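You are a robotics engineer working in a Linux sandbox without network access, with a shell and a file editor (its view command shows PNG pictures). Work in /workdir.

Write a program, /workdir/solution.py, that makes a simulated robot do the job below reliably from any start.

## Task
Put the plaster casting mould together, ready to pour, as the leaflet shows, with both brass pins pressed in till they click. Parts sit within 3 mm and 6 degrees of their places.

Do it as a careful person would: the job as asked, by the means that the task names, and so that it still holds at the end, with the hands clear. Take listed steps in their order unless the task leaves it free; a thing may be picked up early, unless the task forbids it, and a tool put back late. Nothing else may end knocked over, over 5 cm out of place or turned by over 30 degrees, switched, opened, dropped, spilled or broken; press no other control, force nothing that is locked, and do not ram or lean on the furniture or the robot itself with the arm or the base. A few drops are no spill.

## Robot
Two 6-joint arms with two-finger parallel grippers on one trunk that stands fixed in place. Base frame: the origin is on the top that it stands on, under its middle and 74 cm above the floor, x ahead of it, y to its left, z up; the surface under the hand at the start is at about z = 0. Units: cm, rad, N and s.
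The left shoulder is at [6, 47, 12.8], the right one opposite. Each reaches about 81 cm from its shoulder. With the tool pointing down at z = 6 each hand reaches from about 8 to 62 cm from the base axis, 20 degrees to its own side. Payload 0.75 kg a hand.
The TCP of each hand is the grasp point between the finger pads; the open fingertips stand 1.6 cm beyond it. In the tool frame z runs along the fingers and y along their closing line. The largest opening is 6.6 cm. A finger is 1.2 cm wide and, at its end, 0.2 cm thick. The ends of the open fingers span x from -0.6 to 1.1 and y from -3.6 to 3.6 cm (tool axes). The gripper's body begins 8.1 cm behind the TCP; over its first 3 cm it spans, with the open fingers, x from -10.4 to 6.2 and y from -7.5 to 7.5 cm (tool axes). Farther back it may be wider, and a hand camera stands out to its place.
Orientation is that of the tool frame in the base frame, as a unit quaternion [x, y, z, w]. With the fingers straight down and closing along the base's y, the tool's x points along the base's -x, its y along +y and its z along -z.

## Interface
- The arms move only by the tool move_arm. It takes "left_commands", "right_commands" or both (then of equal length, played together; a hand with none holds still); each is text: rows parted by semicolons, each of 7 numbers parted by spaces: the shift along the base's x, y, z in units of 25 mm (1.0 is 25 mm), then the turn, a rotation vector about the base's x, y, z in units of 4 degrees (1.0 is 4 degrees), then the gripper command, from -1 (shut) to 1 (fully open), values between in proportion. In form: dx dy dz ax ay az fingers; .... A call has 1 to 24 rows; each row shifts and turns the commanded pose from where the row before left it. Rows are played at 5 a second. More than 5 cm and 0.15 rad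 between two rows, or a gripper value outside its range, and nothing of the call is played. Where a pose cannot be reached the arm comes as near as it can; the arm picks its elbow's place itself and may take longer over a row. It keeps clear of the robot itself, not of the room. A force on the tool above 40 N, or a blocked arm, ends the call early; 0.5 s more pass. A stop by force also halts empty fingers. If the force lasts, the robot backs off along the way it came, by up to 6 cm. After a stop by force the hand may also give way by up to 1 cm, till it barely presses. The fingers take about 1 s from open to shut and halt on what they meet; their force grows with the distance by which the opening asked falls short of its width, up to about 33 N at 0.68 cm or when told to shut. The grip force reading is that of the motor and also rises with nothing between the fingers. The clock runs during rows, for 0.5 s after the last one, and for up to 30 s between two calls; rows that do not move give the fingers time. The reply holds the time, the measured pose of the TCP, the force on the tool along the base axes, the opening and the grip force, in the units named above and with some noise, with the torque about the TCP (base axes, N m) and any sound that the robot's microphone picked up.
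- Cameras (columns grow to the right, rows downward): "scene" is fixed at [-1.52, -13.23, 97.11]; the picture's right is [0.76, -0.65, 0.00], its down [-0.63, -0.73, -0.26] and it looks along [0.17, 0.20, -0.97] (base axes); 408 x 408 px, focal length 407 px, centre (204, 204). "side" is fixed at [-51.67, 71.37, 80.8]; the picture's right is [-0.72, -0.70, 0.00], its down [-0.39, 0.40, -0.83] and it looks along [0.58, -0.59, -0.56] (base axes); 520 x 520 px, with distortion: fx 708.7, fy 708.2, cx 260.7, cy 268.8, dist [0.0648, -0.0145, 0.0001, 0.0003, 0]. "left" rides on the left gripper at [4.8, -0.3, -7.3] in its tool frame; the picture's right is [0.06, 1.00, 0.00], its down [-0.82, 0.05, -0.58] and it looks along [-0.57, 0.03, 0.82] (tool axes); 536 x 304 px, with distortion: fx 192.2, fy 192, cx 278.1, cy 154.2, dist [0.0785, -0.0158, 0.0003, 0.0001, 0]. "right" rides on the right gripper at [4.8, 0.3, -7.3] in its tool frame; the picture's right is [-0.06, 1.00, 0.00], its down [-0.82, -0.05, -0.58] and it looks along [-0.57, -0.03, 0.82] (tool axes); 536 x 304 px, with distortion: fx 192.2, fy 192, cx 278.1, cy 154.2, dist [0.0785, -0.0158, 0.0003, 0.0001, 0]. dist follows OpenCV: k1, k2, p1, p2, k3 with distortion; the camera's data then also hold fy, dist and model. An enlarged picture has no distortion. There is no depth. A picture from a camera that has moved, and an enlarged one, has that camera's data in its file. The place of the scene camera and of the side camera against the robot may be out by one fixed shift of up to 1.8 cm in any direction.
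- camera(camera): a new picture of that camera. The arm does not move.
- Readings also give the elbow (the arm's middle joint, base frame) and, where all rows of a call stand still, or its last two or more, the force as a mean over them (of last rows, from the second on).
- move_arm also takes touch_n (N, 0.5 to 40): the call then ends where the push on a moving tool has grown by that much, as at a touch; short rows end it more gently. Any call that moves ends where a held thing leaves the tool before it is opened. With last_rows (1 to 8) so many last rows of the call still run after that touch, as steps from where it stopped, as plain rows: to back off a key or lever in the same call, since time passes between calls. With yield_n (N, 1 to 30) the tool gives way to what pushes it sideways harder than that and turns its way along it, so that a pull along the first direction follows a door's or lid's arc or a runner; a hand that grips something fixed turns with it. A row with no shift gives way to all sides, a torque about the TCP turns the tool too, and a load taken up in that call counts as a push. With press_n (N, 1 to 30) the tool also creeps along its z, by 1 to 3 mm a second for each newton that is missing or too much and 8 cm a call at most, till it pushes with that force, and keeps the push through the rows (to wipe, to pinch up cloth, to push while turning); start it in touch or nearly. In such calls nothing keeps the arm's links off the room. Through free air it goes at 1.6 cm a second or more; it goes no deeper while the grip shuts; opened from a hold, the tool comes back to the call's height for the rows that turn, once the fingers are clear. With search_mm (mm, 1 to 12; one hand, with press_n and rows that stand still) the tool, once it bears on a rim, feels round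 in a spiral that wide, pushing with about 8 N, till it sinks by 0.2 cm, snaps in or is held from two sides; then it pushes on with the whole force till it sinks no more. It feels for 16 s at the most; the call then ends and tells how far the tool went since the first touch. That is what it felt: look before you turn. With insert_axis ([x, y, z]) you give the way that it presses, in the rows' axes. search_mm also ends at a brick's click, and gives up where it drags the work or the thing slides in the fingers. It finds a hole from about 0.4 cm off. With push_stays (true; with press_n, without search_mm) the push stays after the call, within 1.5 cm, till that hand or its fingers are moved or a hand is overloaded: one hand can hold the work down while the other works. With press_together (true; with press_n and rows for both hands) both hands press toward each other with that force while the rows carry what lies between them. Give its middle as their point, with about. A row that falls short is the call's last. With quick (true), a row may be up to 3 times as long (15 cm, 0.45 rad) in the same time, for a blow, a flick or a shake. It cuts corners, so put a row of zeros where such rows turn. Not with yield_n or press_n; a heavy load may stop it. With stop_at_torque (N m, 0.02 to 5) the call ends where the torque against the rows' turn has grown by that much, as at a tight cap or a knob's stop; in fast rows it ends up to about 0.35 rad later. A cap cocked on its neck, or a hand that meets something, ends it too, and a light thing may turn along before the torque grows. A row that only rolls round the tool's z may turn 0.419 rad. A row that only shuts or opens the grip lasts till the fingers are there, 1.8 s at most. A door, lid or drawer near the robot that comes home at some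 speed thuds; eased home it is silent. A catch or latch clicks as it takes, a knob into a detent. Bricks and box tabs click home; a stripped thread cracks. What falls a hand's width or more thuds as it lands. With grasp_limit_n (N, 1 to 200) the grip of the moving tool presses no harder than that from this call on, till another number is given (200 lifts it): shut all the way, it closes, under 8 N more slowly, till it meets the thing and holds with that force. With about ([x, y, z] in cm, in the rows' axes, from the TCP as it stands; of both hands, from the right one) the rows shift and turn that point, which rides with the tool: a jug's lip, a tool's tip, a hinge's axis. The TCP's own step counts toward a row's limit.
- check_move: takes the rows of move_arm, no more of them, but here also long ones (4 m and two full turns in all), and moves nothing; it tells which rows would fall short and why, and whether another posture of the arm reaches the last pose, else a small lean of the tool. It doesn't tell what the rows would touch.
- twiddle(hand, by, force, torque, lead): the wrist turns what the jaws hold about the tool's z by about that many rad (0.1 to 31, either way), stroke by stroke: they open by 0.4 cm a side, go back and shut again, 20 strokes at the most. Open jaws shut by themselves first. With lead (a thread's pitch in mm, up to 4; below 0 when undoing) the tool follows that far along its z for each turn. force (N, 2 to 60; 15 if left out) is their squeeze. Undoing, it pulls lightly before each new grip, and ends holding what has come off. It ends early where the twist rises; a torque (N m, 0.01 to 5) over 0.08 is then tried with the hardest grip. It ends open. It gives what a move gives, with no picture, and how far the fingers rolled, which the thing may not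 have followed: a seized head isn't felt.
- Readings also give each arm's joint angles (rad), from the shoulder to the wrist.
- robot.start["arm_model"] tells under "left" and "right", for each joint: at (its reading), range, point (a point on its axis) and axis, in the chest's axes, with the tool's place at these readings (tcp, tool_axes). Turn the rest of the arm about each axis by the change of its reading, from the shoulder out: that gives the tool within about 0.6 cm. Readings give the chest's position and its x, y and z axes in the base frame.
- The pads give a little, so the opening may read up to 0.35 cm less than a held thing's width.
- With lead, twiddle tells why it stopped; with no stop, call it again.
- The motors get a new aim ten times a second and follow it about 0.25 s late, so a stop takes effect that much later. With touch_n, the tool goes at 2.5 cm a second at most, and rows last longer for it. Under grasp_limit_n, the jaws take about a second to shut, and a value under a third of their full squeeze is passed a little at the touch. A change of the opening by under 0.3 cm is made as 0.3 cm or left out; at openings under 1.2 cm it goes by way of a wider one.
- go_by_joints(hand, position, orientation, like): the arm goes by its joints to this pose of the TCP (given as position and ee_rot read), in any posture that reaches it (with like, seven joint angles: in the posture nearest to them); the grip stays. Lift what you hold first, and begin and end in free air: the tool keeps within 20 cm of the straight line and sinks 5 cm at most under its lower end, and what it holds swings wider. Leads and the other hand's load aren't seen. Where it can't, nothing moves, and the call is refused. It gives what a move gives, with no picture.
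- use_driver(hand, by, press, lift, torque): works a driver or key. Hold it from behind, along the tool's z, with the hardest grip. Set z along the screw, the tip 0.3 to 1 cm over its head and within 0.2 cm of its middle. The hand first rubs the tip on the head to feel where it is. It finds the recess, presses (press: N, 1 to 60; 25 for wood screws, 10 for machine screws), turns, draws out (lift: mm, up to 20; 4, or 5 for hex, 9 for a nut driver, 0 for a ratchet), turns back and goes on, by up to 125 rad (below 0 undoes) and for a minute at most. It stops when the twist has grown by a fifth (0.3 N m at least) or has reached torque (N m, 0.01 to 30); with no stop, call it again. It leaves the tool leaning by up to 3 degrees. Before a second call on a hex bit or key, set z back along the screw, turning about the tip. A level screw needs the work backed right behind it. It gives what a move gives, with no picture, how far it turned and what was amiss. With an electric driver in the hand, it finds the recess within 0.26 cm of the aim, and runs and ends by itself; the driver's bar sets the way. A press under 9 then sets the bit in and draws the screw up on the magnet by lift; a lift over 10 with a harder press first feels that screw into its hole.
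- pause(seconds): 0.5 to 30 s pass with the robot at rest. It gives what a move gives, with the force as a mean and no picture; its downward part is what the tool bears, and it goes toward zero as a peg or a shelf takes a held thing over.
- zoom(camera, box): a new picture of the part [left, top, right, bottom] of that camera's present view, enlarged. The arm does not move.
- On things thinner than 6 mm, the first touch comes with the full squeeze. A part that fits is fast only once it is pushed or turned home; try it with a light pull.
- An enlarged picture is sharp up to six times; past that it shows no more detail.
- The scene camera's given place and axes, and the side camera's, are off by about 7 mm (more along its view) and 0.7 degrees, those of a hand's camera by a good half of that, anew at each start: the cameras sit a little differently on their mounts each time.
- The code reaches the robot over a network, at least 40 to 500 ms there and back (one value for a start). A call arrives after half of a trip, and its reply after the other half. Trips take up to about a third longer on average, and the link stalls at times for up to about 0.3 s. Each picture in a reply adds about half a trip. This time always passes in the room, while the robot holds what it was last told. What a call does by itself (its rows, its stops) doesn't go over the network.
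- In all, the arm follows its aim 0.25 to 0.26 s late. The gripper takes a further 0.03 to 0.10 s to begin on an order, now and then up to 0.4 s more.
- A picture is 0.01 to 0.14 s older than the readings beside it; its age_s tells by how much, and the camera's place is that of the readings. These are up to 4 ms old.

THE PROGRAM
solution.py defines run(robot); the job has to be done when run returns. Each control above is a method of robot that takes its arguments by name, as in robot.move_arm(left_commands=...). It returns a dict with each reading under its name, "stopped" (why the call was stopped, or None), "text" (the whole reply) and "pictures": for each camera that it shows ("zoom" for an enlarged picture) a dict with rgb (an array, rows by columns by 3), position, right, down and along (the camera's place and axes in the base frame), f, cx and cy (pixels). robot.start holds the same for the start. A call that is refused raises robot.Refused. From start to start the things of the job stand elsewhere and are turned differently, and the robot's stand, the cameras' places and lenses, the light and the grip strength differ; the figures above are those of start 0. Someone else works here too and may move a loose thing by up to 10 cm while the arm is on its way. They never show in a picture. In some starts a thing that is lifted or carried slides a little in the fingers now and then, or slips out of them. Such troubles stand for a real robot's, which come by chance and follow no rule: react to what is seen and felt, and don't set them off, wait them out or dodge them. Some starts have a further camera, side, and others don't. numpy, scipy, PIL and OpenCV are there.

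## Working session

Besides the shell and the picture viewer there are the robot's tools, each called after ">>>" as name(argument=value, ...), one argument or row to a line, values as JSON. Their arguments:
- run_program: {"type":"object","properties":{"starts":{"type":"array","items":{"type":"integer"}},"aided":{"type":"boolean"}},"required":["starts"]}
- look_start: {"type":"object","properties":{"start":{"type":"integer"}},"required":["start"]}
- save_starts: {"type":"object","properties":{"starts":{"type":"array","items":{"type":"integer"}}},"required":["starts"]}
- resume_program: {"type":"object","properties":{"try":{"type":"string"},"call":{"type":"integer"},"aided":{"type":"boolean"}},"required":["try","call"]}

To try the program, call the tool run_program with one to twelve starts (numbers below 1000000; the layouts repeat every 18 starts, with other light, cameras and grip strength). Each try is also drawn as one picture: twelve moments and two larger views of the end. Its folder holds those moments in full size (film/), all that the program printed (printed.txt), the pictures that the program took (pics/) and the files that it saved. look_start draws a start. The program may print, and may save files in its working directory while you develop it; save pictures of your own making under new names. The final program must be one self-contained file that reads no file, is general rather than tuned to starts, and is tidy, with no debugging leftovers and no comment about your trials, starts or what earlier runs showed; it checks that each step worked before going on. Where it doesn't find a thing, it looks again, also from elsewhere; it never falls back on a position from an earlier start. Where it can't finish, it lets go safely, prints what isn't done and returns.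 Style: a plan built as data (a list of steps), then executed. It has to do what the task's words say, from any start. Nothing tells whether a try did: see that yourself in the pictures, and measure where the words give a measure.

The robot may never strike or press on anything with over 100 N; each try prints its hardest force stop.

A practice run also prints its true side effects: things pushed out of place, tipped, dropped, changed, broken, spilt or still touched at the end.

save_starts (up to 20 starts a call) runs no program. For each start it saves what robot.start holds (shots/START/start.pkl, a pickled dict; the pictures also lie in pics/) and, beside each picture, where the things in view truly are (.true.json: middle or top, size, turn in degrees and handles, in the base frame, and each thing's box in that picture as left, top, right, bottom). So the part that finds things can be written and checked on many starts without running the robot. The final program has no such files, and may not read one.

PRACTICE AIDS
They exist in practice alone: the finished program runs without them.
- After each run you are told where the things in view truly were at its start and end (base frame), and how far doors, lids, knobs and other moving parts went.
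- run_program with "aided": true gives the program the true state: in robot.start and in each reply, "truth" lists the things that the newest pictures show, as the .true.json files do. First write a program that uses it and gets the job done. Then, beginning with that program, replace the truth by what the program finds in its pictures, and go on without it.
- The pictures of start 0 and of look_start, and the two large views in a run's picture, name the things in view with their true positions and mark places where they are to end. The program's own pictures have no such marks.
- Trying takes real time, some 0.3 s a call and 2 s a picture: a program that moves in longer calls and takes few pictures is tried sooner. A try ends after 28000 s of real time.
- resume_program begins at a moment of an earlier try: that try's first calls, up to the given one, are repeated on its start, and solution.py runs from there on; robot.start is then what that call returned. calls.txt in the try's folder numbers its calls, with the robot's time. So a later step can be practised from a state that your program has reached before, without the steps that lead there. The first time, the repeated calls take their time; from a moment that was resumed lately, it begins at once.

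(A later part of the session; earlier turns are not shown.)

View /workdir/runs/032_start366/film.png

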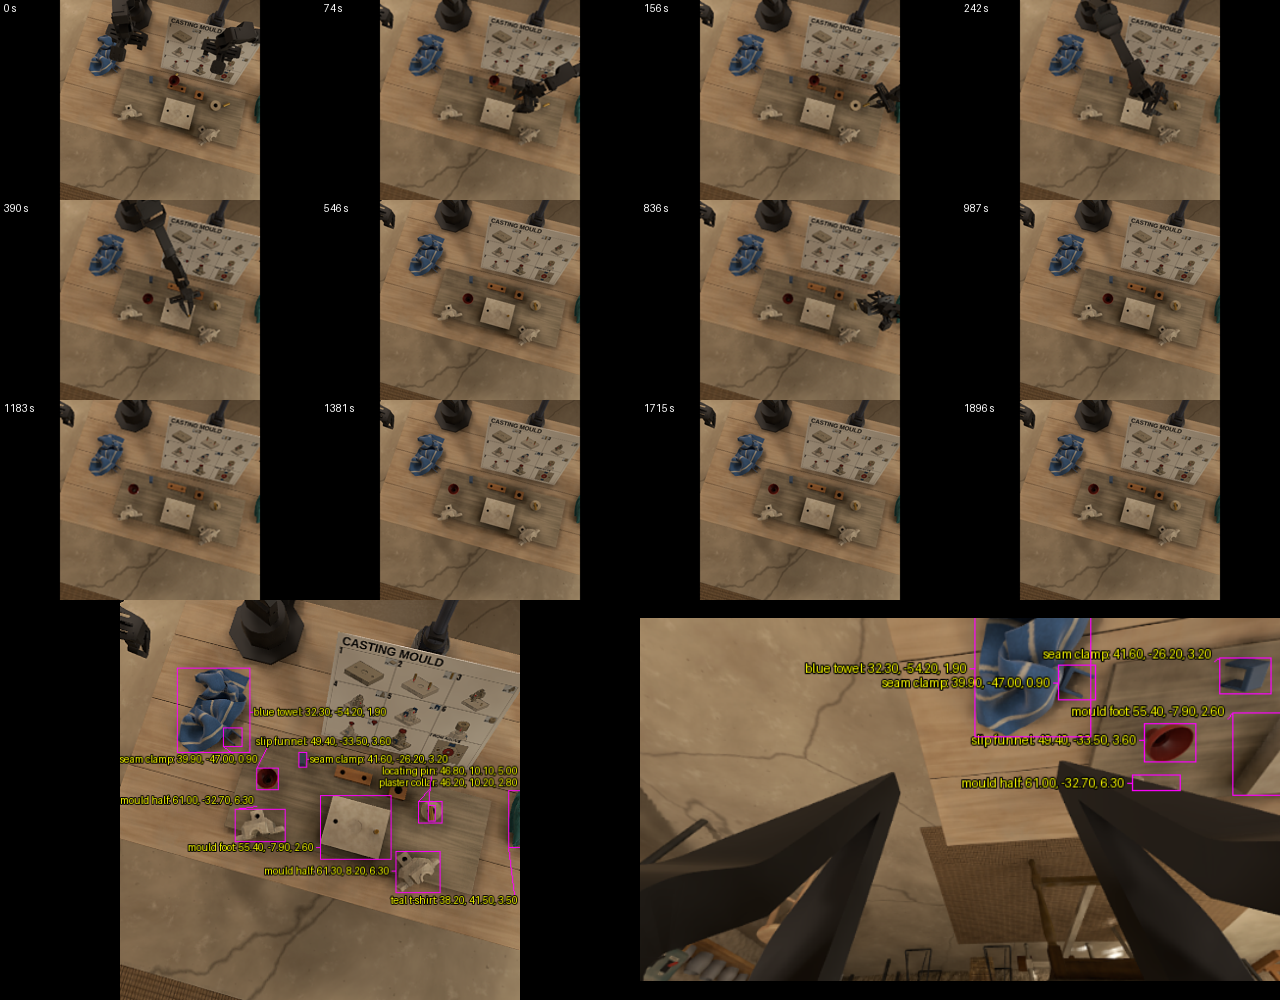

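```bash
cd /workdir; sed -n 1,62p src/50_world.py; sed -n 130,540p src/50_world.py
```

```text
# ------------------------------------------------------------------ the lie of the table

CELL = 0.25
MAP_X, MAP_Y = np.arange(-20, 95, CELL), np.arange(-80, 80, CELL)
MAP_POINTS = grid(MAP_X, MAP_Y).reshape(len(MAP_X), len(MAP_Y), 2)
WORK_AREA = np.array([(-7, -56), (78, 50)])
POLE = Shape([lathe([(4.5, 0), (4.5, 9)], sides=16),
              np.vstack([ring(2.6, 9, sides=12), ring(3.2, 70, (-14, 0), sides=12)])], step=5)
PEDESTAL = Shape([lathe([(10.5, 0), (10.5, 2.2)], sides=16), lathe([(6.5, 0), (6.5, 17)], sides=16)], step=5)
LEAFLET_STAND = Shape([[(x, y, z) for x in (-21, 21) for y, z in ((-9.65, 0), (-9.65, 0.5), (5.4, 26.5), (9.7, 0))]],
                      step=5)
CLOTH_TINT = ((-2.0, -0.15), (-1.0, 2.0))


def map_cells(points):
    return tuple(np.clip(np.rint((points[..., k] - axis[0]) / CELL).astype(int), 0, len(axis) - 1)
                 for k, axis in enumerate((MAP_X, MAP_Y)))


def raise_heights(heights, shape, pose):
    for solid, planes in zip(shape.solids, shape.planes):
        rows, cols = map_cells(moved(pose, solid))
        part = np.s_[rows.min():rows.max() + 1, cols.min():cols.max() + 1]
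        planes = planes @ inverse(pose)
        rise = np.where(np.abs(planes[:, 2]) < 1e-6, 1e-6, planes[:, 2])
        levels = (0.03 * (1 - rise ** 2) - planes[:, 3] - MAP_POINTS[part] @ planes[:, :2].T) / rise
        top, bottom = levels[..., rise > 0].min(-1), levels[..., rise < 0].max(-1)
        heights[part] = np.maximum(heights[part], np.where(top >= bottom, top, 0))


class Terrain:
    """A height map that tells how much room there is round points."""
    REACHES = np.array([-1, 0, 1, 2, 3, 4, 6, 8, 12, 16, 22, 30])

    def __init__(self, heights):
        self.heights = heights
        kernels = [cv2.getStructuringElement(form, (3, 3)) for form in (cv2.MORPH_CROSS, cv2.MORPH_RECT)]
        grown = itertools.accumulate(range(self.REACHES[-1]), lambda h, k: cv2.dilate(h, kernels[k % 2]),
                                     initial=heights)
        layers = [layer for k, layer in enumerate(grown) if k in self.REACHES]
        self.layers = np.stack([cv2.erode(heights, kernels[0])] + layers, -1)
        self.least = np.r_[-np.inf, (self.REACHES[:-1] + 0.5) * CELL].astype(np.float32)

    def room(self, points):
        above = points[..., 2:].astype(np.float32) - self.layers[map_cells(points)]
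        return np.maximum(above, self.least).min(-1)


# ------------------------------------------------------------------ the things on it, and the cameras

GOOD_MATCH, NO_MATCH = 0.42, 0.28
IN_FINGERS = [spread((0.06, 0.015, 0.06), (0.012, 0.028, 0.008)) * scale ** 2 for scale in (0.3, 1, 4, 9)]
AT_REST = [spread((0.06, 0.06, 0.08), 0.02) * scale ** 2 for scale in (1, 4, 10)]
SEATED = [spread(0.1, (0.004, 0.004, 0.03)), *AT_REST]
PUSHED = [spread((way, way, 0.003), (0.0005, 0.0005, 0.07 * way)) for way in (0.03, 0.4, 1.6)]
SEARCHES = {  # for the parts that have no colour of their own: ways to lie, likeliest first, and the match needed
    HALF: [([(down, ALL_ROUND) for down in (-Z, (0.2, 0, -1))], 0.44),
           ([(down, ALL_ROUND) for down in ((0.1, 0.2, -1), (0.1, -0.2, -1), (-0.2, 0, -1))], 0.44),
           (HALF.rests[1:], 0.58)],
    COLLAR: [(COLLAR.rests[::2], 0.5), ([((0.3, 0, -1), ALL_ROUND)], 0.5), (COLLAR.rests[1:2], 0.6)]}
        area = view.project(np.insert(grid(*np.linspace(*WORK_AREA, 20).T), 2, 0, axis=1))
        area = area[view.contains(area)]
        counts = np.ceil(np.ptp(area, axis=0) / side).astype(int)
        for pixel in grid(*map(np.linspace, area.min(0) + side / 2, area.max(0) - side / 2, counts)):
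            if np.any(np.abs(area - pixel).max(1) < side / 2):
                spot = view.on_level(pixel, 0)
                whole.paste(self.close_up(spot, 0.52 * side / view.pixels_per_cm(spot)))
        return whole


class World:
    """All that is known of the things. `places` lists for each part where it belongs on the foot.

    A mirage is a thing that the fixed cameras have shown and that a hand has not borne out.
    """

    def __init__(self, robot, places):
        self.belief, self.things, self.mirages, self.places = Belief(), [], [], places
        self.cloth, self.unseen = np.zeros((2, *MAP_POINTS.shape[:2]), bool)
        self.arms = [self.belief.add(Arm(robot, name), spread(0.012, 0.04)) for name in ("right", "left")]
        self.fixed = [self.belief.add(Camera(robot, name), spread(1.3, 0.012))
                      for name in ("scene", "side") if name in robot.start["pictures"]]
        for arm in self.arms:
            arm.camera = self.belief.add(Camera(robot, arm.name, arm), spread((0.25, 0.25, 0.5), 0.005))
            self.observe_fingers(arm, arm.camera.lens)

    def all_of(self, kind):
        return [thing for thing in self.things if thing.kind is kind]

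    def loose_parts(self):
        return [thing for thing in self.things if thing.kind in PARTS and not thing.goal]

    @property
    def foot(self):
        return self.all_of(FOOT)[0]

    @property
    def board(self):
        return self.all_of(BOARD)[0]

    @property
    def is_calibrated(self):
        return any(arm.calibrated for arm in self.arms)

    def is_over_foot(self, thing):
        return np.all(np.abs(moved(inverse(self.foot.pose), thing.middle)[:2]) < FOOT.shape.corners.max(0)[:2])

    def depth_sunk(self, thing, motion):
        """How far a motion would take a loose part into the board or the table, once that can be told."""
        if thing.kind not in PARTS or thing.parent or not self.is_calibrated:
            return 0.0
        corners = moved(inverse(self.board.pose) @ motion @ thing.pose, thing.kind.shape.corners)
        over_board = np.all(np.abs(corners[:, :2]) < BOARD.shape.corners.max(0)[:2] - 1, axis=1)
        return max(np.max(BOARD_TOP * over_board - corners[:, 2]), 0.0)

    def is_double(self, thing, motion):
        """Whether a motion would take a loose thing to where another of its kind is."""
        return thing.parent is None and any(
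            np.linalg.norm(moved(motion, thing.middle) - other.middle) < thing.kind.shape.radius / 3
            for other in self.all_of(thing.kind) if other is not thing)

    def fixtures(self):
        return [(POLE, np.eye(4))] + [(PEDESTAL, shift(arm.shoulder * (1, 1, 0))) for arm in self.arms]

    def heights(self, without=()):
        heights = np.zeros(MAP_POINTS.shape[:2], np.float32)
        for thing in self.things:
            if thing not in without and thing.parent not in self.arms:
                raise_heights(heights, LEAFLET_STAND if thing.kind is LEAFLET else thing.kind.shape, thing.pose)
            if thing.kind is BOARD:
                for *seat, radius in SEATS[PIN] + SEATS[FUNNEL]:
                    heights[np.linalg.norm(MAP_POINTS - moved(thing.pose, seat)[:2], axis=2) < radius] = seat[2]
        return heights

    def ground(self):
        """The heights of all that loose parts can lie on."""
        return self.heights([thing for thing in self.things if thing.kind not in (BOARD, FOOT) and not thing.goal])

    def heaps(self):
        """The heights allowed for cloth, and for whatever may lie out of sight where no part is known to be."""
        unknown = self.unseen.astype(np.uint8)
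        for thing in self.things:
            if thing.kind in PARTS and thing.parent is None:
                cell = map_cells(thing.middle)
                cv2.circle(unknown, (int(cell[1]), int(cell[0])), int((thing.kind.shape.radius + 5) / CELL), 0, -1)
        return np.minimum(2 * CELL * cv2.distanceTransform(unknown | self.cloth, cv2.DIST_L2, 3), 12)

    def obstacles(self, without=()):
        heights = np.maximum(self.heights(without), self.heaps())
        if not self.is_calibrated:
            heights = cv2.dilate(heights, np.ones((17, 17))) + 1.0
        for item in self.fixtures():
            raise_heights(heights, *item)
        return heights

    def screens(self, camera, without=()):
        """All that may stand in a camera's way to some things. The board itself hides only what lies beside it."""
        beside = any(thing.kind in PARTS and thing.bottom < BOARD_TOP / 2 for thing in without)
        screens = [(thing.kind.shape if beside else thing.kind.tinted, thing.pose, 0.04 * (thing.kind in PARTS))
                   for thing in self.things if thing not in without]
        for arm in self.arms:
            frames = arm.frames(arm.q + arm.offsets)
            screens += [(*item, 0.06) for item in arm.fingers(FINGERS)]
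            if arm is not camera.parent:
                screens += [(PALM, frames[5], 0.3), (LINK, frames[1], 0.3), (LINK, frames[2], 0.3)]
        return screens + [(POLE, np.eye(4), 0.0)]

    # -------------------------------------------------------------- following things that are known

    def align(self, camera, view, node, items, screens, detail):
        """Lay items that ride on a node over a picture. Gives the motion, and what to tell the belief."""
        view = camera.current(view)
        edges = expected_edges(view, items, screens)
        if edges.weights.sum() < 25:
            return None, None
        about = edges.points.mean(0)
        slopes = self.belief.slopes(node, about, camera)
        doubt = self.belief.doubt(slopes) + spread(0.025, 0.003)
        found = register(view, items, doubt, about, screens, detail)
        return twisted(found.closest, about), (slopes, doubt, found.twist, found.covariance)

    def observe(self, camera, view, thing, enough=GOOD_MATCH):
        """Correct the belief by a picture of a thing. Tells whether it is there, or None if that cannot be told."""
        screens = self.screens(camera, [thing])
        motion, news = self.align(camera, view, thing, [thing.item], screens, thing.kind.detail)
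        if motion is None:
            return None
        score, seen = quality(view, thing.kind, motion @ thing.pose, screens)
        _, doubt, twist, _ = news
        if score < enough or twist @ np.linalg.solve(doubt, twist) > 40:
            return None if seen < 0.4 or NO_MATCH < score < enough else False
        if self.depth_sunk(thing, motion) > 1.6 or self.is_double(thing, motion):
            return False
        self.belief.absorb(*news)
        if thing.kind is FOOT and seen > 0.5:
            on, _ = tint_spots(camera.current(view), *thing.item, screens)
            camera.learn_white(np.median(sample(view.rgb, on[None])[0], axis=0).astype(np.float32))
        return True

    def refit(self, camera, view, thing, leeways, guesses=(), at=None, ceiling=1.0):
        """Observe a thing that may have slid or tipped, or be at another guess, taking the least leeway that fits.

        It turns about its middle, or else `at` a frame of its own. A match above `ceiling` earns no more leeway.
        """
        at = shift(thing.kind.shape.centre) if at is None else at
        screens, known, options = self.screens(camera, [thing]), self.belief.covariance, []
        for (level, leeway), (rank, guess) in itertools.product(enumerate(leeways), enumerate([thing.local, *guesses])):
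            thing.local, self.belief.covariance = guess, known.copy()
            thing.loosen(leeway, thing.pose @ at)
            motion, news = self.align(camera, view, thing, [thing.item], screens, thing.kind.detail)
            sound = motion is not None and news[2] @ np.linalg.solve(news[1], news[2]) < 25
            score = 0.0
            if sound:
                score = quality(view, thing.kind, motion @ thing.pose, screens)[0] - self.depth_sunk(thing, motion) / 7
            merit = max(min(score, ceiling), GOOD_MATCH) - 0.04 * level - 0.03 * (rank > 0)
            options.append((merit, max(score, GOOD_MATCH), guess, self.belief.covariance))
        _, thing.match, thing.local, self.belief.covariance = max(options, key=lambda option: option[0])
        return self.observe(camera, view, thing)

    def check(self, camera, view, thing):
        """Observe a thing; with a fixed camera, only once that has seen the foot.

        If the camera overhead shows much of the foot and it does not match, it has been pushed, with all that is on it.
        """
        if camera.parent or thing.kind is not FOOT:
            return self.observe(camera, view, thing) if camera.parent or camera.white is not None else None
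        verdict = self.observe(camera, view, thing, enough=0.55)
        if verdict or camera is not self.fixed[0]:
            return verdict
        _, length = agreement(camera.current(view), [thing.item], self.screens(camera, [thing]))
        return self.refit(camera, view, thing, PUSHED) if length > 25 * view.pixels_per_cm(thing.middle) else None

    def tell_apart(self, camera, view, thing):
        """Settle by a picture which way round a thing lies, if one way matches clearly best."""
        kind, screens, motions = thing.kind, self.screens(camera, [thing]), (np.eye(4), *thing.kind.lookalikes)
        poses = [fitted_pose(camera.current(view), kind, thing.pose @ m, spread(0.35, 0.08), screens) for m in motions]
        scores = np.array([quality(view, kind, pose, screens)[0] for pose in poses])
        best = scores.argmax()
        if scores[best] > max(scores[0] + 0.05, GOOD_MATCH):
            thing.displace(motions[best])
            thing.may_have_moved(0.35, 0.08)
            self.observe(camera, view, thing)
            self.rest(thing)
        thing.ambiguous = scores[best] < max(np.sort(scores)[-2] + 0.11, 0.65)

    def has_toppled(self, camera, view, kind, pose, without=()):
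        """Whether a picture shows a coloured part that should stand at a pose much rather as lying there."""
        middle = moved(pose, kind.shape.centre)
        spot = self.ground_at(camera.current(view), view.project(middle[None]))[0]
        if not kind.tint or np.linalg.norm(spot - middle) > 30:
            return False
        lying, _ = identify(view, kind, spot, [rest for rest in kind.rests if rest[0][2] > -0.9],
                            self.screens(camera, [*without, self.board, self.foot]))
        return lying > max(quality(view, kind, pose, self.screens(camera, without))[0] + 0.12, 0.65)

    def review(self, camera, view, without=()):
        """Observe all that a picture shows sharply. Gives the loose things that it shows not to be there."""
        return [thing for thing in self.things
                if thing not in without and thing.kind not in (LEAFLET, BOARD) and thing.parent not in self.arms
                and camera.current(view).pixels_per_cm(thing.middle) > 0.7 * thing.kind.detail
                and self.check(camera, view, thing) is False and not thing.clicked]

    def share_seen(self, lens, pose, thing):
        """How much of a thing a camera would see from a pose."""
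        view = View(lens.rgb, pose, lens.f, lens.centre)
        screens = [(*other.item, 0.0) for other in self.things if other is not thing] + [(POLE, np.eye(4), 0.0)]
        return in_sight(view, moved(thing.pose, thing.kind.shape.inner), screens).mean()

    def observe_fingers(self, arm, view):
        """Learn how a hand's camera sits from its open fingers, once two pictures agree on where they are."""
        blades = arm.fingers(BLADES)
        motion, news = self.align(arm.camera, view, arm, blades, [], 8.0)
        if motion is not None and agreement(view, [(shape, motion @ pose) for shape, pose in blades])[0] > 0.6:
            tip = moved(inverse(arm.camera.pose) @ motion @ arm.pose, TIP)
            if any(np.linalg.norm(tip - earlier) < 0.15 for earlier in arm.tips):
                self.belief.absorb(*news)
            arm.tips.append(tip)

    def look(self, things, cameras):
        """Look at things with cameras. Tells for each whether it is where it is thought to be (None: unseen)."""
        verdicts = [[] for _ in things]
        for camera in cameras:
            points = np.vstack([moved(thing.pose, thing.kind.shape.inner) for thing in things])
            shown = in_sight(camera.current(camera.lens), points, self.screens(camera, things))
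            if shown.mean() < 0.05:
                continue
            middle = (points.min(0) + points.max(0)) / 2
            view = camera.close_up(middle, np.linalg.norm(points - middle, axis=1).max() + 2)
            for thing, verdict in zip(things, verdicts):
                verdict.append(self.check(camera, view, thing))
        return [True if True in verdict else False if False in verdict else None for verdict in verdicts]

    def rest(self, thing):
        """Use that a thing rests on what is under it, and flat where it can."""
        kind = thing.kind
        ground = self.ground()
        down = -thing.pose[2, :3]
        if kind.is_round and abs(down[2]) < 0.99:
            thing.displace(turn(Z * ((np.arctan2(down[1], down[0]) + SPIN / 2) % SPIN - SPIN / 2)))
        tilt = levelling(kind, thing.pose)
        skin = np.vstack([kind.shape.corners, kind.shape.points])
        points = moved(turn(tilt, thing.middle) @ thing.pose, skin)
        levels = ground[map_cells(points[points[:, 2] < points[:, 2].min() + 0.15])]
        most = (0.2 if kind.shape.radius < 3 else 0.08) * (2 if np.ptp(ground[map_cells(points)]) < 0.1 else 1)
        if (np.ptp(levels) < 0.1 and np.linalg.norm(tilt) < most) or not kind.grasps:
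            height = {FOOT: BOARD_TOP, BOARD: 0}.get(kind, np.median(levels)) - points[:, 2].min()
            self.belief.measure(self.belief.slopes(thing, thing.middle)[2:5], np.r_[height, tilt[:2]],
                                (0.03, *[0.04 / kind.shape.radius] * 2))
        else:
            points = moved(thing.pose, skin)
            gaps = points[:, 2] - cv2.erode(ground, np.ones((3, 3)))[map_cells(points)]
            self.belief.measure(self.belief.slopes(thing, points[gaps.argmin()])[2:3], -gaps.min(keepdims=True), 0.4)

    # -------------------------------------------------------------- finding things

    def missing(self):
        return [kind for kind, count in WANTED.items() if len(self.all_of(kind)) < count]

    def forget(self, thing):
        self.things = [other for other in self.things if thing not in (other, other.parent)]

    def doubt_all(self):
        """Give up what has been learnt, but for how the fitted parts sit on the foot."""
        self.things, self.mirages = [thing for thing in self.things if thing.goal or thing.kind is FOOT], []
        for foot in self.all_of(FOOT):
            foot.may_have_moved(1.0, (0.006, 0.006, 0.05))
        for node in (*self.fixed, *self.arms, *(arm.camera for arm in self.arms)):
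            self.belief.covariance[node.slot, node.slot] += node.prior
        for arm in self.arms:
            arm.calibrated, arm.outlooks = False, []

    def is_free(self, kind, pose):
        """Whether a thing could be there without being in something that is known."""
        points = moved(pose, kind.shape.inner)
        solids = [(thing.kind.tinted, thing.pose, 0.0) for thing in self.things if thing.kind is not LEAFLET]
        solids += [(LEAFLET_STAND, thing.pose @ shift(0, 0, -1), -0.7) for thing in self.all_of(LEAFLET)]
        slack = 0.3 if self.is_calibrated else 2.5
        solids += [(shape, at @ shift(0, 0, -1.6 * slack), -slack) for shape, at in self.fixtures()]
        return kind not in PARTS or all(np.mean(shape.distance(moved(inverse(at), points)) < margin) < 0.25
                                        for shape, at, margin in solids)

    def is_new(self, camera, kind, pose):
        """Whether a thing seen at a pose has room there, and is in line with no known one and no mirage."""
        eye, known = camera.pose[:3, 3], self.things + self.mirages * (camera.parent is None)
        ray = unit(moved(pose, kind.shape.centre) - eye)
        misses = [np.linalg.norm(np.cross(thing.middle - eye, ray)) for thing in known if thing.kind is kind]
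        return min(misses, default=np.inf) > min(kind.shape.radius / 2, 2.0) and self.is_free(kind, pose)

    def ground_at(self, view, pixels):
        """Where the rays through pixels meet the mould, or else a level between the table's and the board's."""
        spots = view.on_level(pixels, 0.8)
        if self.all_of(BOARD) and self.all_of(FOOT):
            mould = [thing for thing in self.things if thing.goal and thing.kind in (HALF, COLLAR)] + [self.foot]
            for level in np.arange(BOARD_TOP + FOOT_TOP, min(18, view.eye[2] - 2), 0.8):
                tops = view.on_level(pixels, level)
                for thing in mould:
                    hit = thing.kind.shape.distance(moved(inverse(thing.pose), tops - 0.4 * Z)) < 0
                    spots[hit] = tops[hit]
        return spots

    def unexplained(self, view):
        """A picture without the edges of the things that are known."""
        edges = expected_edges(view, [thing.item for thing in self.things if thing.kind not in (BOARD, LEAFLET)])
        return View(view.rgb, view.pose, view.f, view.centre, view.white, edges.points)

    def candidates(self, camera, view, kind, rests):
        """Spots in a picture where a thing of some kind may lie, best first."""
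        found, kept, screens = [], [], self.screens(camera, self.all_of(BOARD) + self.all_of(FOOT))
        spacing = view.f * (0.12 if kind is HALF else 0.2)
        for spot in self.ground_at(view, grid(*[np.arange(spacing / 3, n + spacing / 2, spacing) for n in view.size])):
            reach = 0.55 * spacing / view.pixels_per_cm(spot)
            near = np.all(np.abs(spot[:2] - np.clip(spot[:2], *WORK_AREA)) < reach)
            if kind in PARTS:
                near &= BOARD.shape.distance(moved(inverse(self.board.pose), spot[None]))[0] < reach + 16
            if near and (camera.parent is None or np.linalg.norm(spot - view.eye) < 45):
                found += seek(view, kind, ways_to_lie(kind, rests, spot), reach, places=3)
        for _, pose in sorted(found, key=lambda entry: -entry[0]):
            under = np.r_[moved(pose, kind.shape.centre)[:2], moved(pose, kind.shape.corners)[:, 2].min()]
            spot = self.ground_at(view, view.project(under[None]))[0]
            pose = shift(spot - under) @ pose
            apart = all(np.linalg.norm(spot - other) > 0.7 * kind.shape.radius for other in kept)
            if apart and np.all(spot[:2] == np.clip(spot[:2], *WORK_AREA)) and self.is_free(kind, pose) \
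                    and in_sight(view, moved(pose, kind.shape.inner), screens).mean() > 0.25:
                kept.append(spot)
                yield spot

    def adopt(self, camera, view, kind, pose, doubt):
        thing = self.belief.add(Thing(kind, pose), np.zeros((6, 6)))
        thing.ride_on(camera)
        thing.fix(thing.local)
        thing.ride_on(None)
        thing.may_have_moved(doubt, (kind.tilt / 2, kind.tilt / 2, 0.05))
        self.things.append(thing)
        self.observe(camera, view, thing)
        if thing.ambiguous:
            self.tell_apart(camera, view, thing)
        return thing

    def find_seated(self, camera, view, kind, poses):
        """Add things that a picture shows at any of some exact poses."""
        screens = self.screens(camera)
        for pose in poses:
            middle = moved(pose, kind.shape.centre)
            taken = any(np.linalg.norm(thing.middle - middle) < 1.5 for thing in self.all_of(kind))
            if kind in self.missing() and not taken:
                pose = fitted_pose(view, kind, pose, spread(0.15, 0.03), screens, reach=5)
                score, seen = quality(view, kind, pose, screens)
                if score > 0.55 and seen > 0.3 and not self.has_toppled(camera, view, kind, pose):
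                    self.adopt(camera, view, kind, pose, 0.2)

    def find_leaflet(self, camera, view):
        """The leaflet stands behind the board and faces it."""
        options = []
        for spot in grid(np.arange(-15, 16, 3), np.arange(24, 34, 3), [0]):
            tried = [self.board.pose @ shift(spot) @ turn(Z * heading) for heading in np.arange(-20, 21, 2.5) * DEG]
            for _, pose in seek(view, LEAFLET, tried, 2):
                pose = fitted_pose(view, LEAFLET, pose, spread((1, 1, 0.05), (0.002, 0.002, 0.04)), reach=12)
                options.append((quality(view, LEAFLET, pose, self.screens(camera))[0], pose))
        score, pose = max(options, key=lambda option: option[0], default=(0.0, None))
        if score > GOOD_MATCH:
            self.things.append(self.belief.add(Thing(LEAFLET, inverse(self.board.pose) @ pose, self.board),
                                               spread(0.5, 0.01)))

    def find(self, camera, view, kind):
        """Add the things of a kind that are missing, as far as a picture shows them."""
        if kind not in self.missing() or (kind not in (BOARD, FOOT) and {BOARD, FOOT} & set(self.missing())):
            return
        view = camera.current(view)
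        if kind is LEAFLET:
            return self.find_leaflet(camera, view)
        if kind in PARTS:
            self.find_seated(camera, view, kind, [self.board.pose @ shift(seat[:3]) for seat in SEATS.get(kind, ())]
                             + [self.foot.pose @ place for owner, place in self.places if owner is kind])
        for rests, enough in SEARCHES.get(kind, [(kind.rests, 0.58 if kind in PARTS else 0.44)]):
            judged, view = [], self.unexplained(view) if kind in SEARCHES else view
            for spot in itertools.islice(self.candidates(camera, view, kind, rests), 7):
                if kind not in self.missing():
                    return
                screens = self.screens(camera, self.all_of(BOARD) + self.all_of(FOOT))
                score, pose = identify(view, kind, spot, rests, screens)
                if 0.42 < score < 0.72 and view.pixels_per_cm(spot) < 2 * kind.detail and camera.parent is None:
                    closer = camera.close_up(spot, 2 * kind.shape.radius)
                    closer.explained = view.explained
                    score, pose = identify(closer, kind, spot, rests, screens)
                if score > enough + 0.12 and self.is_new(camera, kind, pose):
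                    self.rest(self.adopt(camera, view, kind, pose, 1.0))
                elif score > enough:
                    judged.append((score, pose))
            for _, pose in sorted(judged, key=lambda entry: -entry[0]):
                if kind in self.missing() and self.is_new(camera, kind, pose):
                    self.rest(self.adopt(camera, view, kind, pose, 1.0))
            if kind not in self.missing():
                return

    def map_cloth(self, camera, view):
        """Mark each big patch of cloth colour, and what the picture leaves out away from the board."""
        points = np.insert(MAP_POINTS, 2, 1.5, axis=2)
        cloth = sample(camera.current(view).likeness(CLOTH_TINT), view.project(points)) > 0.5
        for thing in self.all_of(CLAMP) + self.all_of(LEAFLET):
            cloth[cloth] = ~thing.kind.shape.hides(moved(inverse(thing.pose), view.eye),
                                                   moved(inverse(thing.pose), points[cloth] * (1, 1, 0.1)), grow=0.5)
        cloth = cv2.morphologyEx(cloth.astype(np.uint8), cv2.MORPH_OPEN, np.ones((3, 3)))
        cloth = cv2.morphologyEx(cloth, cv2.MORPH_CLOSE, cv2.getStructuringElement(cv2.MORPH_ELLIPSE, (17, 17)))
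        _, labels, stats, _ = cv2.connectedComponentsWithStats(cloth)
        self.cloth = (cloth > 0) & (stats[labels, cv2.CC_STAT_AREA] * CELL ** 2 > 25)
        beyond_board = np.abs(moved(inverse(self.board.pose), points)) - BOARD.shape.corners.max(0)
        self.unseen = ~view.contains(view.project(points)) & (beyond_board[..., :2].max(2) > 5)
```

View /workdir/w/cmp_032_0.png

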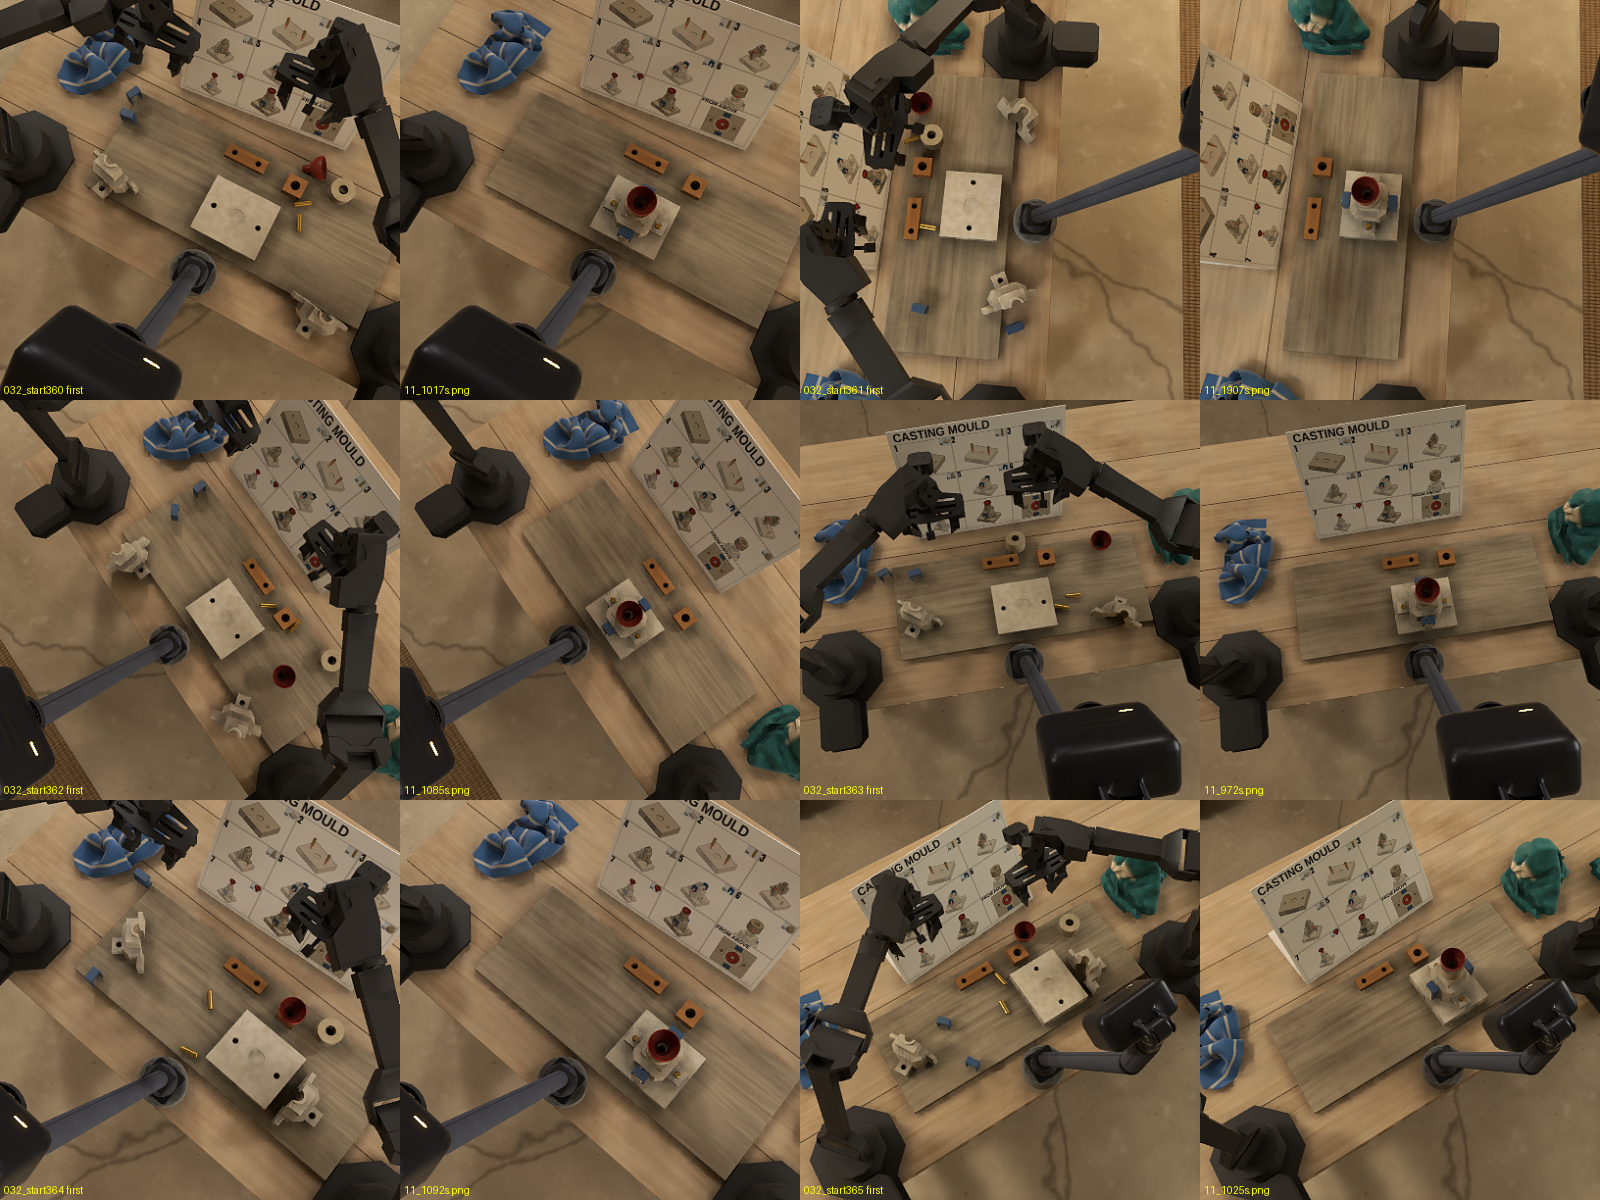

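View /workdir/w/cmp_032_1.png

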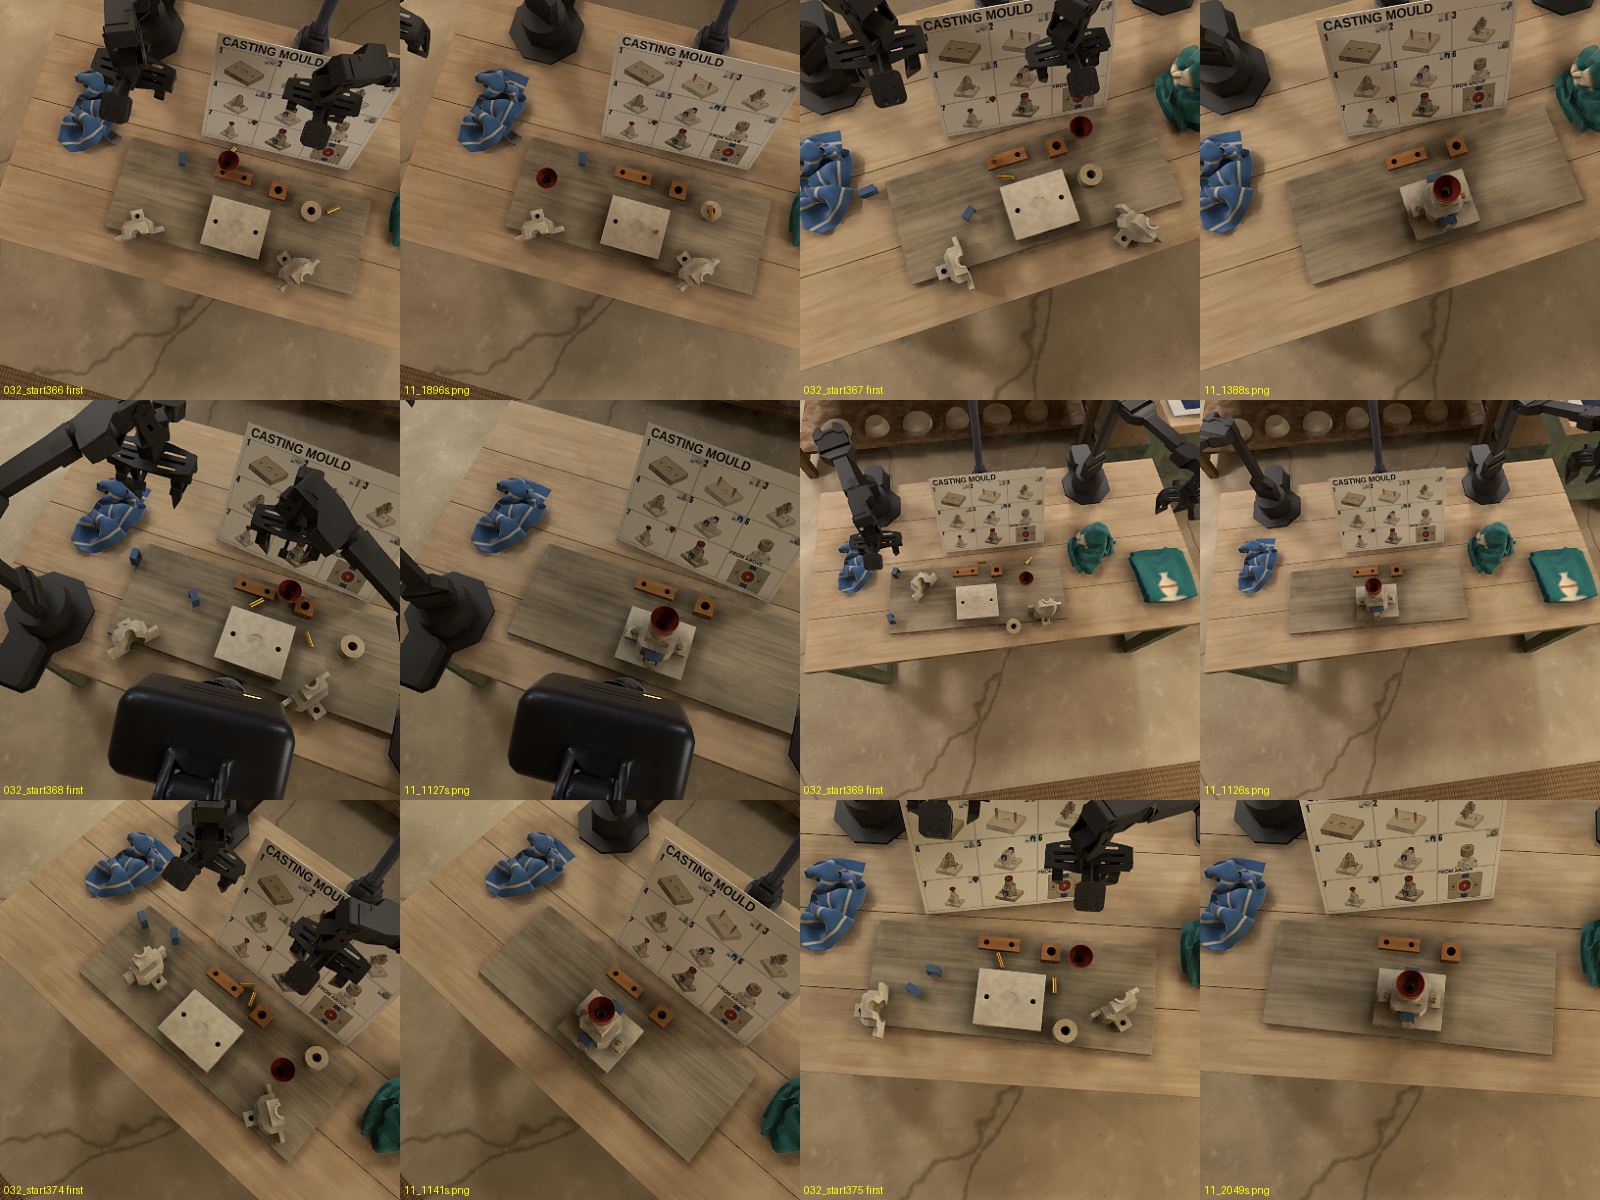

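```bash
cd /workdir; grep -n "^def identify" -A42 src/30_vision.py; grep -n "^def ways_to_lie" -A22 src/30_vision.py;  grep -n "^def seek" -A40 src/30_vision.py; grep -n "^def quality" -A25 src/30_vision.py; grep -n "COLLAR = \|PIN = \|CLAMP = \|WANTED\|BOARD_TOP.*=" -A4 src/20_parts.py | head -70
```

```text
370:def identify(view, kind, spot, rests, screens):
371-    """The pose of a thing that lies near a spot as the picture bears it out best, with its quality."""
372-    reach, best = 1 + 0.2 * kind.shape.radius, (0.0, None)
373-    guesses = [pose for _, pose in seek(view, kind, ways_to_lie(kind, rests, spot), reach, poses=5)]
374-    if guesses and kind in PARTS:
375-        leans = [turn(Z * heading) @ turn(X * lean) @ turn(Z * (twist - heading)) for heading, lean, twist in
376-                 grid(np.arange(0, 360, 45), np.array([8, 15]) * (2 if kind is PIN else 1), (-6, 0, 6)) * DEG]
377-        tried = [shift(middle) @ lean @ shift(-middle) @ pose
378-                 for pose in guesses[:2] for middle in [moved(pose, kind.shape.centre)] for lean in leans]
379-        guesses += [pose for _, pose in seek(view, kind, tried, reach, poses=4)]
380-    for pose in guesses:
381-        pose = fitted_pose(view, kind, pose, spread(0.7, (kind.tilt, kind.tilt, 0.1)), screens)
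382-        score, seen = quality(view, kind, pose, screens)
383-        score = score * min(seen / 0.35, 1) - 0.8 / kind.shape.radius ** 1.3 * np.linalg.norm(levelling(kind, pose))
384-        best = max(best, (score, pose), key=lambda entry: entry[0])
385-    return best
386-
387-
388-def levelling(kind, pose):
389-    """The turn that would lay a thing flat in the nearest of its ways to lie."""
390-    down = -pose[2, :3]
391-    downs = np.array([twin[:3, :3] @ unit(rest) for rest, _ in kind.rests for twin in kind.twins])
392-    if kind.is_round:
393-        downs = downs[:, :1] * unit(down * (1, 1, 0)) + downs * Z
394-    return swing(pose[:3, :3] @ downs[np.argmax(downs @ down)], -Z)
366:def ways_to_lie(kind, rests, spot):
367-    return [shift(spot) @ pose for pose in resting_poses(kind, rests, 4 / (kind.shape.radius * kind.detail))]
368-
369-
370-def identify(view, kind, spot, rests, screens):
371-    """The pose of a thing that lies near a spot as the picture bears it out best, with its quality."""
372-    reach, best = 1 + 0.2 * kind.shape.radius, (0.0, None)
373-    guesses = [pose for _, pose in seek(view, kind, ways_to_lie(kind, rests, spot), reach, poses=5)]
374-    if guesses and kind in PARTS:
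375-        leans = [turn(Z * heading) @ turn(X * lean) @ turn(Z * (twist - heading)) for heading, lean, twist in
376-                 grid(np.arange(0, 360, 45), np.array([8, 15]) * (2 if kind is PIN else 1), (-6, 0, 6)) * DEG]
377-        tried = [shift(middle) @ lean @ shift(-middle) @ pose
378-                 for pose in guesses[:2] for middle in [moved(pose, kind.shape.centre)] for lean in leans]
379-        guesses += [pose for _, pose in seek(view, kind, tried, reach, poses=4)]
380-    for pose in guesses:
381-        pose = fitted_pose(view, kind, pose, spread(0.7, (kind.tilt, kind.tilt, 0.1)), screens)
382-        score, seen = quality(view, kind, pose, screens)
383-        score = score * min(seen / 0.35, 1) - 0.8 / kind.shape.radius ** 1.3 * np.linalg.norm(levelling(kind, pose))
384-        best = max(best, (score, pose), key=lambda entry: entry[0])
385-    return best
386-
387-
388-def levelling(kind, pose):
337:def seek(view, kind, tried, reach, places=1, poses=1):
338-    """Slide a thing in each of some poses over a picture, by up to `reach`. Gives the best, each as (score, pose)."""
339-    shape, radius = kind.shape, int(reach * kind.detail)
340-    patch, inside = view.patch(moved(tried[0], shape.centre), reach + 1.5 * shape.radius + 1, kind.detail)
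341-    weight = 0.0 if view.white is None else kind.tint_weight
342-    tint = (patch.likeness(kind.tint) * inside)[None] if weight else inside[None]
343-    if tint.sum() < 0.3 * (kind.tinted.radius * kind.detail) ** 2 * (kind in PARTS) + 1:
344-        return []
345-    maps, scores = heading_maps(patch) * inside, []
346-    for pose in tried:
347-        score = slide_edges(maps, expected_edges(patch, [(shape, pose)]), radius)
348-        if weight:
349-            fill, spill = (slide(tint, 0, spots[::1 + len(spots) // 35], radius)
350-                           for spots in tint_spots(patch, kind.tinted, pose))
351-            score = (score + weight * (fill - SPILL * spill)) / (1 + weight)
352-        scores.append(score.ravel())
353-    scores, found = np.array(scores), []
354-    shifts = grid(*[np.arange(-radius, radius + 1)] * 2)[:, ::-1]
355-    for _ in range(places):
356-        near = np.linalg.norm(shifts - shifts[scores.max(0).argmax()], axis=1) < 0.8 * shape.radius * kind.detail
357-        local = np.where(near, scores, -1)
358-        for k in np.argsort(-local.max(1))[:poses]:
359-            middle = moved(tried[k], shape.centre)
360-            there = patch.on_level(patch.project(middle) + shifts[local[k].argmax()], middle[2])
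361-            found.append((local[k].max(), shift(there - middle) @ tried[k]))
362-        scores[:, near] = -1
363-    return found
364-
365-
366-def ways_to_lie(kind, rests, spot):
367-    return [shift(spot) @ pose for pose in resting_poses(kind, rests, 4 / (kind.shape.radius * kind.detail))]
368-
369-
370-def identify(view, kind, spot, rests, screens):
371-    """The pose of a thing that lies near a spot as the picture bears it out best, with its quality."""
372-    reach, best = 1 + 0.2 * kind.shape.radius, (0.0, None)
373-    guesses = [pose for _, pose in seek(view, kind, ways_to_lie(kind, rests, spot), reach, poses=5)]
374-    if guesses and kind in PARTS:
375-        leans = [turn(Z * heading) @ turn(X * lean) @ turn(Z * (twist - heading)) for heading, lean, twist in
376-                 grid(np.arange(0, 360, 45), np.array([8, 15]) * (2 if kind is PIN else 1), (-6, 0, 6)) * DEG]
377-        tried = [shift(middle) @ lean @ shift(-middle) @ pose
187:def quality(view, kind, pose, screens=()):
188-    """How well the picture shows a thing at a pose, by edges and colour, and the share of it that is in sight."""
189-    within = np.clip(0.1 * view.pixels_per_cm(moved(pose, kind.shape.centre)), 1.0, 2.0)
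190-    edge_score, length = agreement(view, [(kind.shape, pose)], screens, within)
191-    seen = in_sight(view, moved(pose, kind.shape.inner), screens).mean()
192-    if length < 15 or not seen:
193-        return 0.0, 0.0
194-    on, beside = tint_spots(view, kind.tinted, pose, screens)
195-    if view.white is None or not kind.tint_weight or not len(on) or not len(beside):
196-        return edge_score, seen
197-    fill, spill = (sample(view.likeness(kind.tint), spots[None]).mean() for spots in (on, beside))
198-    return (edge_score + kind.tint_weight * (fill - SPILL * spill)) / (1 + kind.tint_weight), seen
199-
200-
201-def twisted(twist, about):
202-    """The rigid motion of a shift and a turn about a point."""
203-    return shift(twist[:3]) @ turn(twist[3:], about)
204-
205-
206-def pixel_slopes(view, edges, about):
207-    """How far each edge sample moves along its normal for each part of a twist about a point."""
208-    local = moved(inverse(view.pose), edges.points)
209-    lean = np.sum(edges.normals * local[:, :2], 1) / local[:, 2]
210-    pull = np.c_[edges.normals, -lean] @ view.pose[:3, :3].T * (view.f / local[:, 2:])
211-    return np.c_[pull, np.cross(edges.points - about, pull)]
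212-
103:PIN_SPACING, FOOT_TOP, BOARD_TOP = 5.4, 2.8, 1.2
104-HALF_TURN = turn(Z * np.pi)
105-ALL_ROUND, HALF_ROUND, NO_HEADING = 2 * np.pi, np.pi, 0.0
106:SPIN = 15 * DEG                 # the step by which a round part is tried about its axis
107-HOLDERS = [box((-9, 1), (7.9, 11.1), (BOARD_TOP, 2.6)), box((6.3, 10.7), (6.3, 10.7), (BOARD_TOP, 3.8))]
108-
109-FOOT = Kind("foot", Shape([box((-7.8, 7.8), (-6.6, 6.6), (0, FOOT_TOP))],
110-                          [(ring(0.64, FOOT_TOP, (side * PIN_SPACING, 0), sides=16), Z) for side in SIDES]
--
126:PIN = Kind("pin", Shape([lathe([(0.45, 0), (0.6, 0.15), (0.6, 3.85), (0.45, 4)], sides=24)], step=0.15),
127-           8.0, [(X, HALF_ROUND), (-Z, NO_HEADING)], tint=((0.05, 0.55), (0.36, 1.2)),
128-           twins=(np.eye(4), turn(Y * np.pi, 2 * Z)), is_round=True, feel_down=0.25,
129-           grasps=pinches(2.9 * Z, Y, 1.2, (0, 10, 47, 54, 61, 70), pin_depth)
130-           + pinches(2.9 * Z, Y, 1.2, (20, 30, 39, 80), pin_depth, 2.0)
--
142:CLAMP = Kind("clamp", Shape([box((-1.55, 1.55), (-0.9, 0.9), (3.25, 4))]
143-                            + [box((side * 1.55, side * 1.2), (-0.9, 0.9), (0, 3.25)) for side in SIDES], step=0.2),
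144-             7.0, [(-Z, HALF_ROUND), (X, ALL_ROUND), (Y, ALL_ROUND), (Z, HALF_ROUND)],
145-             tint=((-0.55, -0.12), (-0.35, 0.05)), twins=(np.eye(4), HALF_TURN), steady=3,
146-             lookalikes=tuple(turn(Y * angle * DEG, 2 * Z) for angle in (90, 180, 270)),
--
154:COLLAR = Kind("collar", Shape([lathe([(2.7, 0), (2.7, 3.2)])], [(ring(1.1, 3.2), Z), (ring(1.8, 0), -Z)]),
155-              5.0, [(-Z, NO_HEADING), (X, ALL_ROUND), (Z, NO_HEADING)], is_round=True, steady=2,
156-              lookalikes=(turn(X * np.pi, 1.6 * Z),), telling=(0, 0.5, 0.87),
157-              grasps=pinches(1.7 * Z, Y, 5.4, (0, 15, 30, 45, 53, 60, 66, 72, 78), 0.7)
158-              + pinches(1.6 * Z, Y, 5.4, (90, 105, 120, 128, 135, 150), 0.7, 1.0))
--
169:WANTED = {FOOT: 1, BOARD: 1, LEAFLET: 1, FUNNEL: 1, HALF: 2, COLLAR: 1, CLAMP: 2, PIN: 2}
```

```bash
cd /workdir; ls -t t*.py | head -5; cat t53.py | head -60; grep -n "camera\|zoom" runs/032_start366/calls.txt | tail -75 | cut -c1-150; cat runs/032_start366/pics/950_zoom.json
```

```text
t53.py
t52.py
t51.py
t50.py
t49.py
import glob,re,sys
for d in sorted(glob.glob('runs/02[4-7]*')):
    last={}; pend=None; push=''
    for l in open(d+'/log.txt'):
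        if '> press clamp' in l: pend=1; push=''
        if pend and 'lim 7' in l: push=re.sub(r'\s+',' ',l.split('push')[1])[:110]
        m=re.search(r'SITS (\w+) clamp \[(.*?)\].*TRUE \[(.*?)\]',l)
        if m:
            cur=' '.join(m[2].split()[:2])+' T '+' '.join(m[3].split()[:2])
            if pend: print(d[5:],last.get(m[1]),'->',cur,'|',push.strip())
            last[m[1]]=cur; pend=None
789:789 1642.0 s camera
793:793 1653.2 s camera
797:797 1665.8 s camera
801:801 1678.2 s camera
804:804 1690.1 s camera
808:808 1703.5 s camera
809:809 1704.2 s camera
810:810 1705.5 s camera
813:813 1714.5 s camera
814:814 1714.6 s zoom
815:815 1714.7 s zoom
816:816 1714.8 s zoom
817:817 1714.9 s zoom
818:818 1715.0 s zoom
819:819 1715.0 s zoom
820:820 1715.1 s zoom
821:821 1715.2 s zoom
822:822 1715.3 s zoom
823:823 1716.0 s camera
824:824 1716.1 s zoom
825:825 1716.2 s zoom
826:826 1716.3 s zoom
827:827 1716.3 s zoom
828:828 1717.4 s zoom
830:830 1722.6 s camera
831:831 1724.3 s camera
832:832 1725.8 s camera
834:834 1731.3 s camera
835:835 1731.4 s zoom
836:836 1731.5 s zoom
837:837 1731.5 s zoom
838:838 1731.6 s zoom
839:839 1731.7 s zoom
840:840 1731.7 s zoom
841:841 1731.8 s zoom
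842:842 1731.9 s zoom
843:843 1732.0 s zoom
844:844 1732.7 s camera
845:845 1732.8 s zoom
846:846 1732.9 s zoom
847:847 1732.9 s zoom
848:848 1733.0 s zoom
849:849 1734.2 s zoom
851:851 1739.3 s camera
855:855 1755.3 s camera
859:859 1769.6 s camera
861:861 1775.7 s camera
865:865 1789.3 s camera
869:869 1802.0 s camera
871:871 1807.0 s camera
875:875 1819.9 s camera
879:879 1834.5 s camera
883:883 1847.6 s camera
885:885 1853.2 s camera
889:889 1865.1 s camera
892:892 1874.7 s camera
894:894 1878.5 s camera
895:895 1878.6 s zoom
896:896 1878.7 s zoom
897:897 1878.7 s zoom
898:898 1878.8 s zoom
899:899 1878.9 s zoom
900:900 1879.0 s zoom
901:901 1879.0 s zoom
902:902 1879.1 s zoom
903:903 1879.2 s zoom
904:904 1879.9 s camera
905:905 1880.0 s zoom
906:906 1880.0 s zoom
907:907 1880.1 s zoom
908:908 1880.2 s zoom
909:909 1881.3 s zoom
911:911 1886.5 s camera
912:912 1888.2 s camera
913:913 1889.2 s camera
{"position": [64.43, -15.87, 100.97], "right": [-0.2729, 0.962, 0.0], "down": [0.9514, 0.2699, -0.1486], "along": [-0.1429, -0.0405, -0.9889], "f": 848.3, "cx": 163.0, "cy": 452.9, "age_s": 0.021}
```

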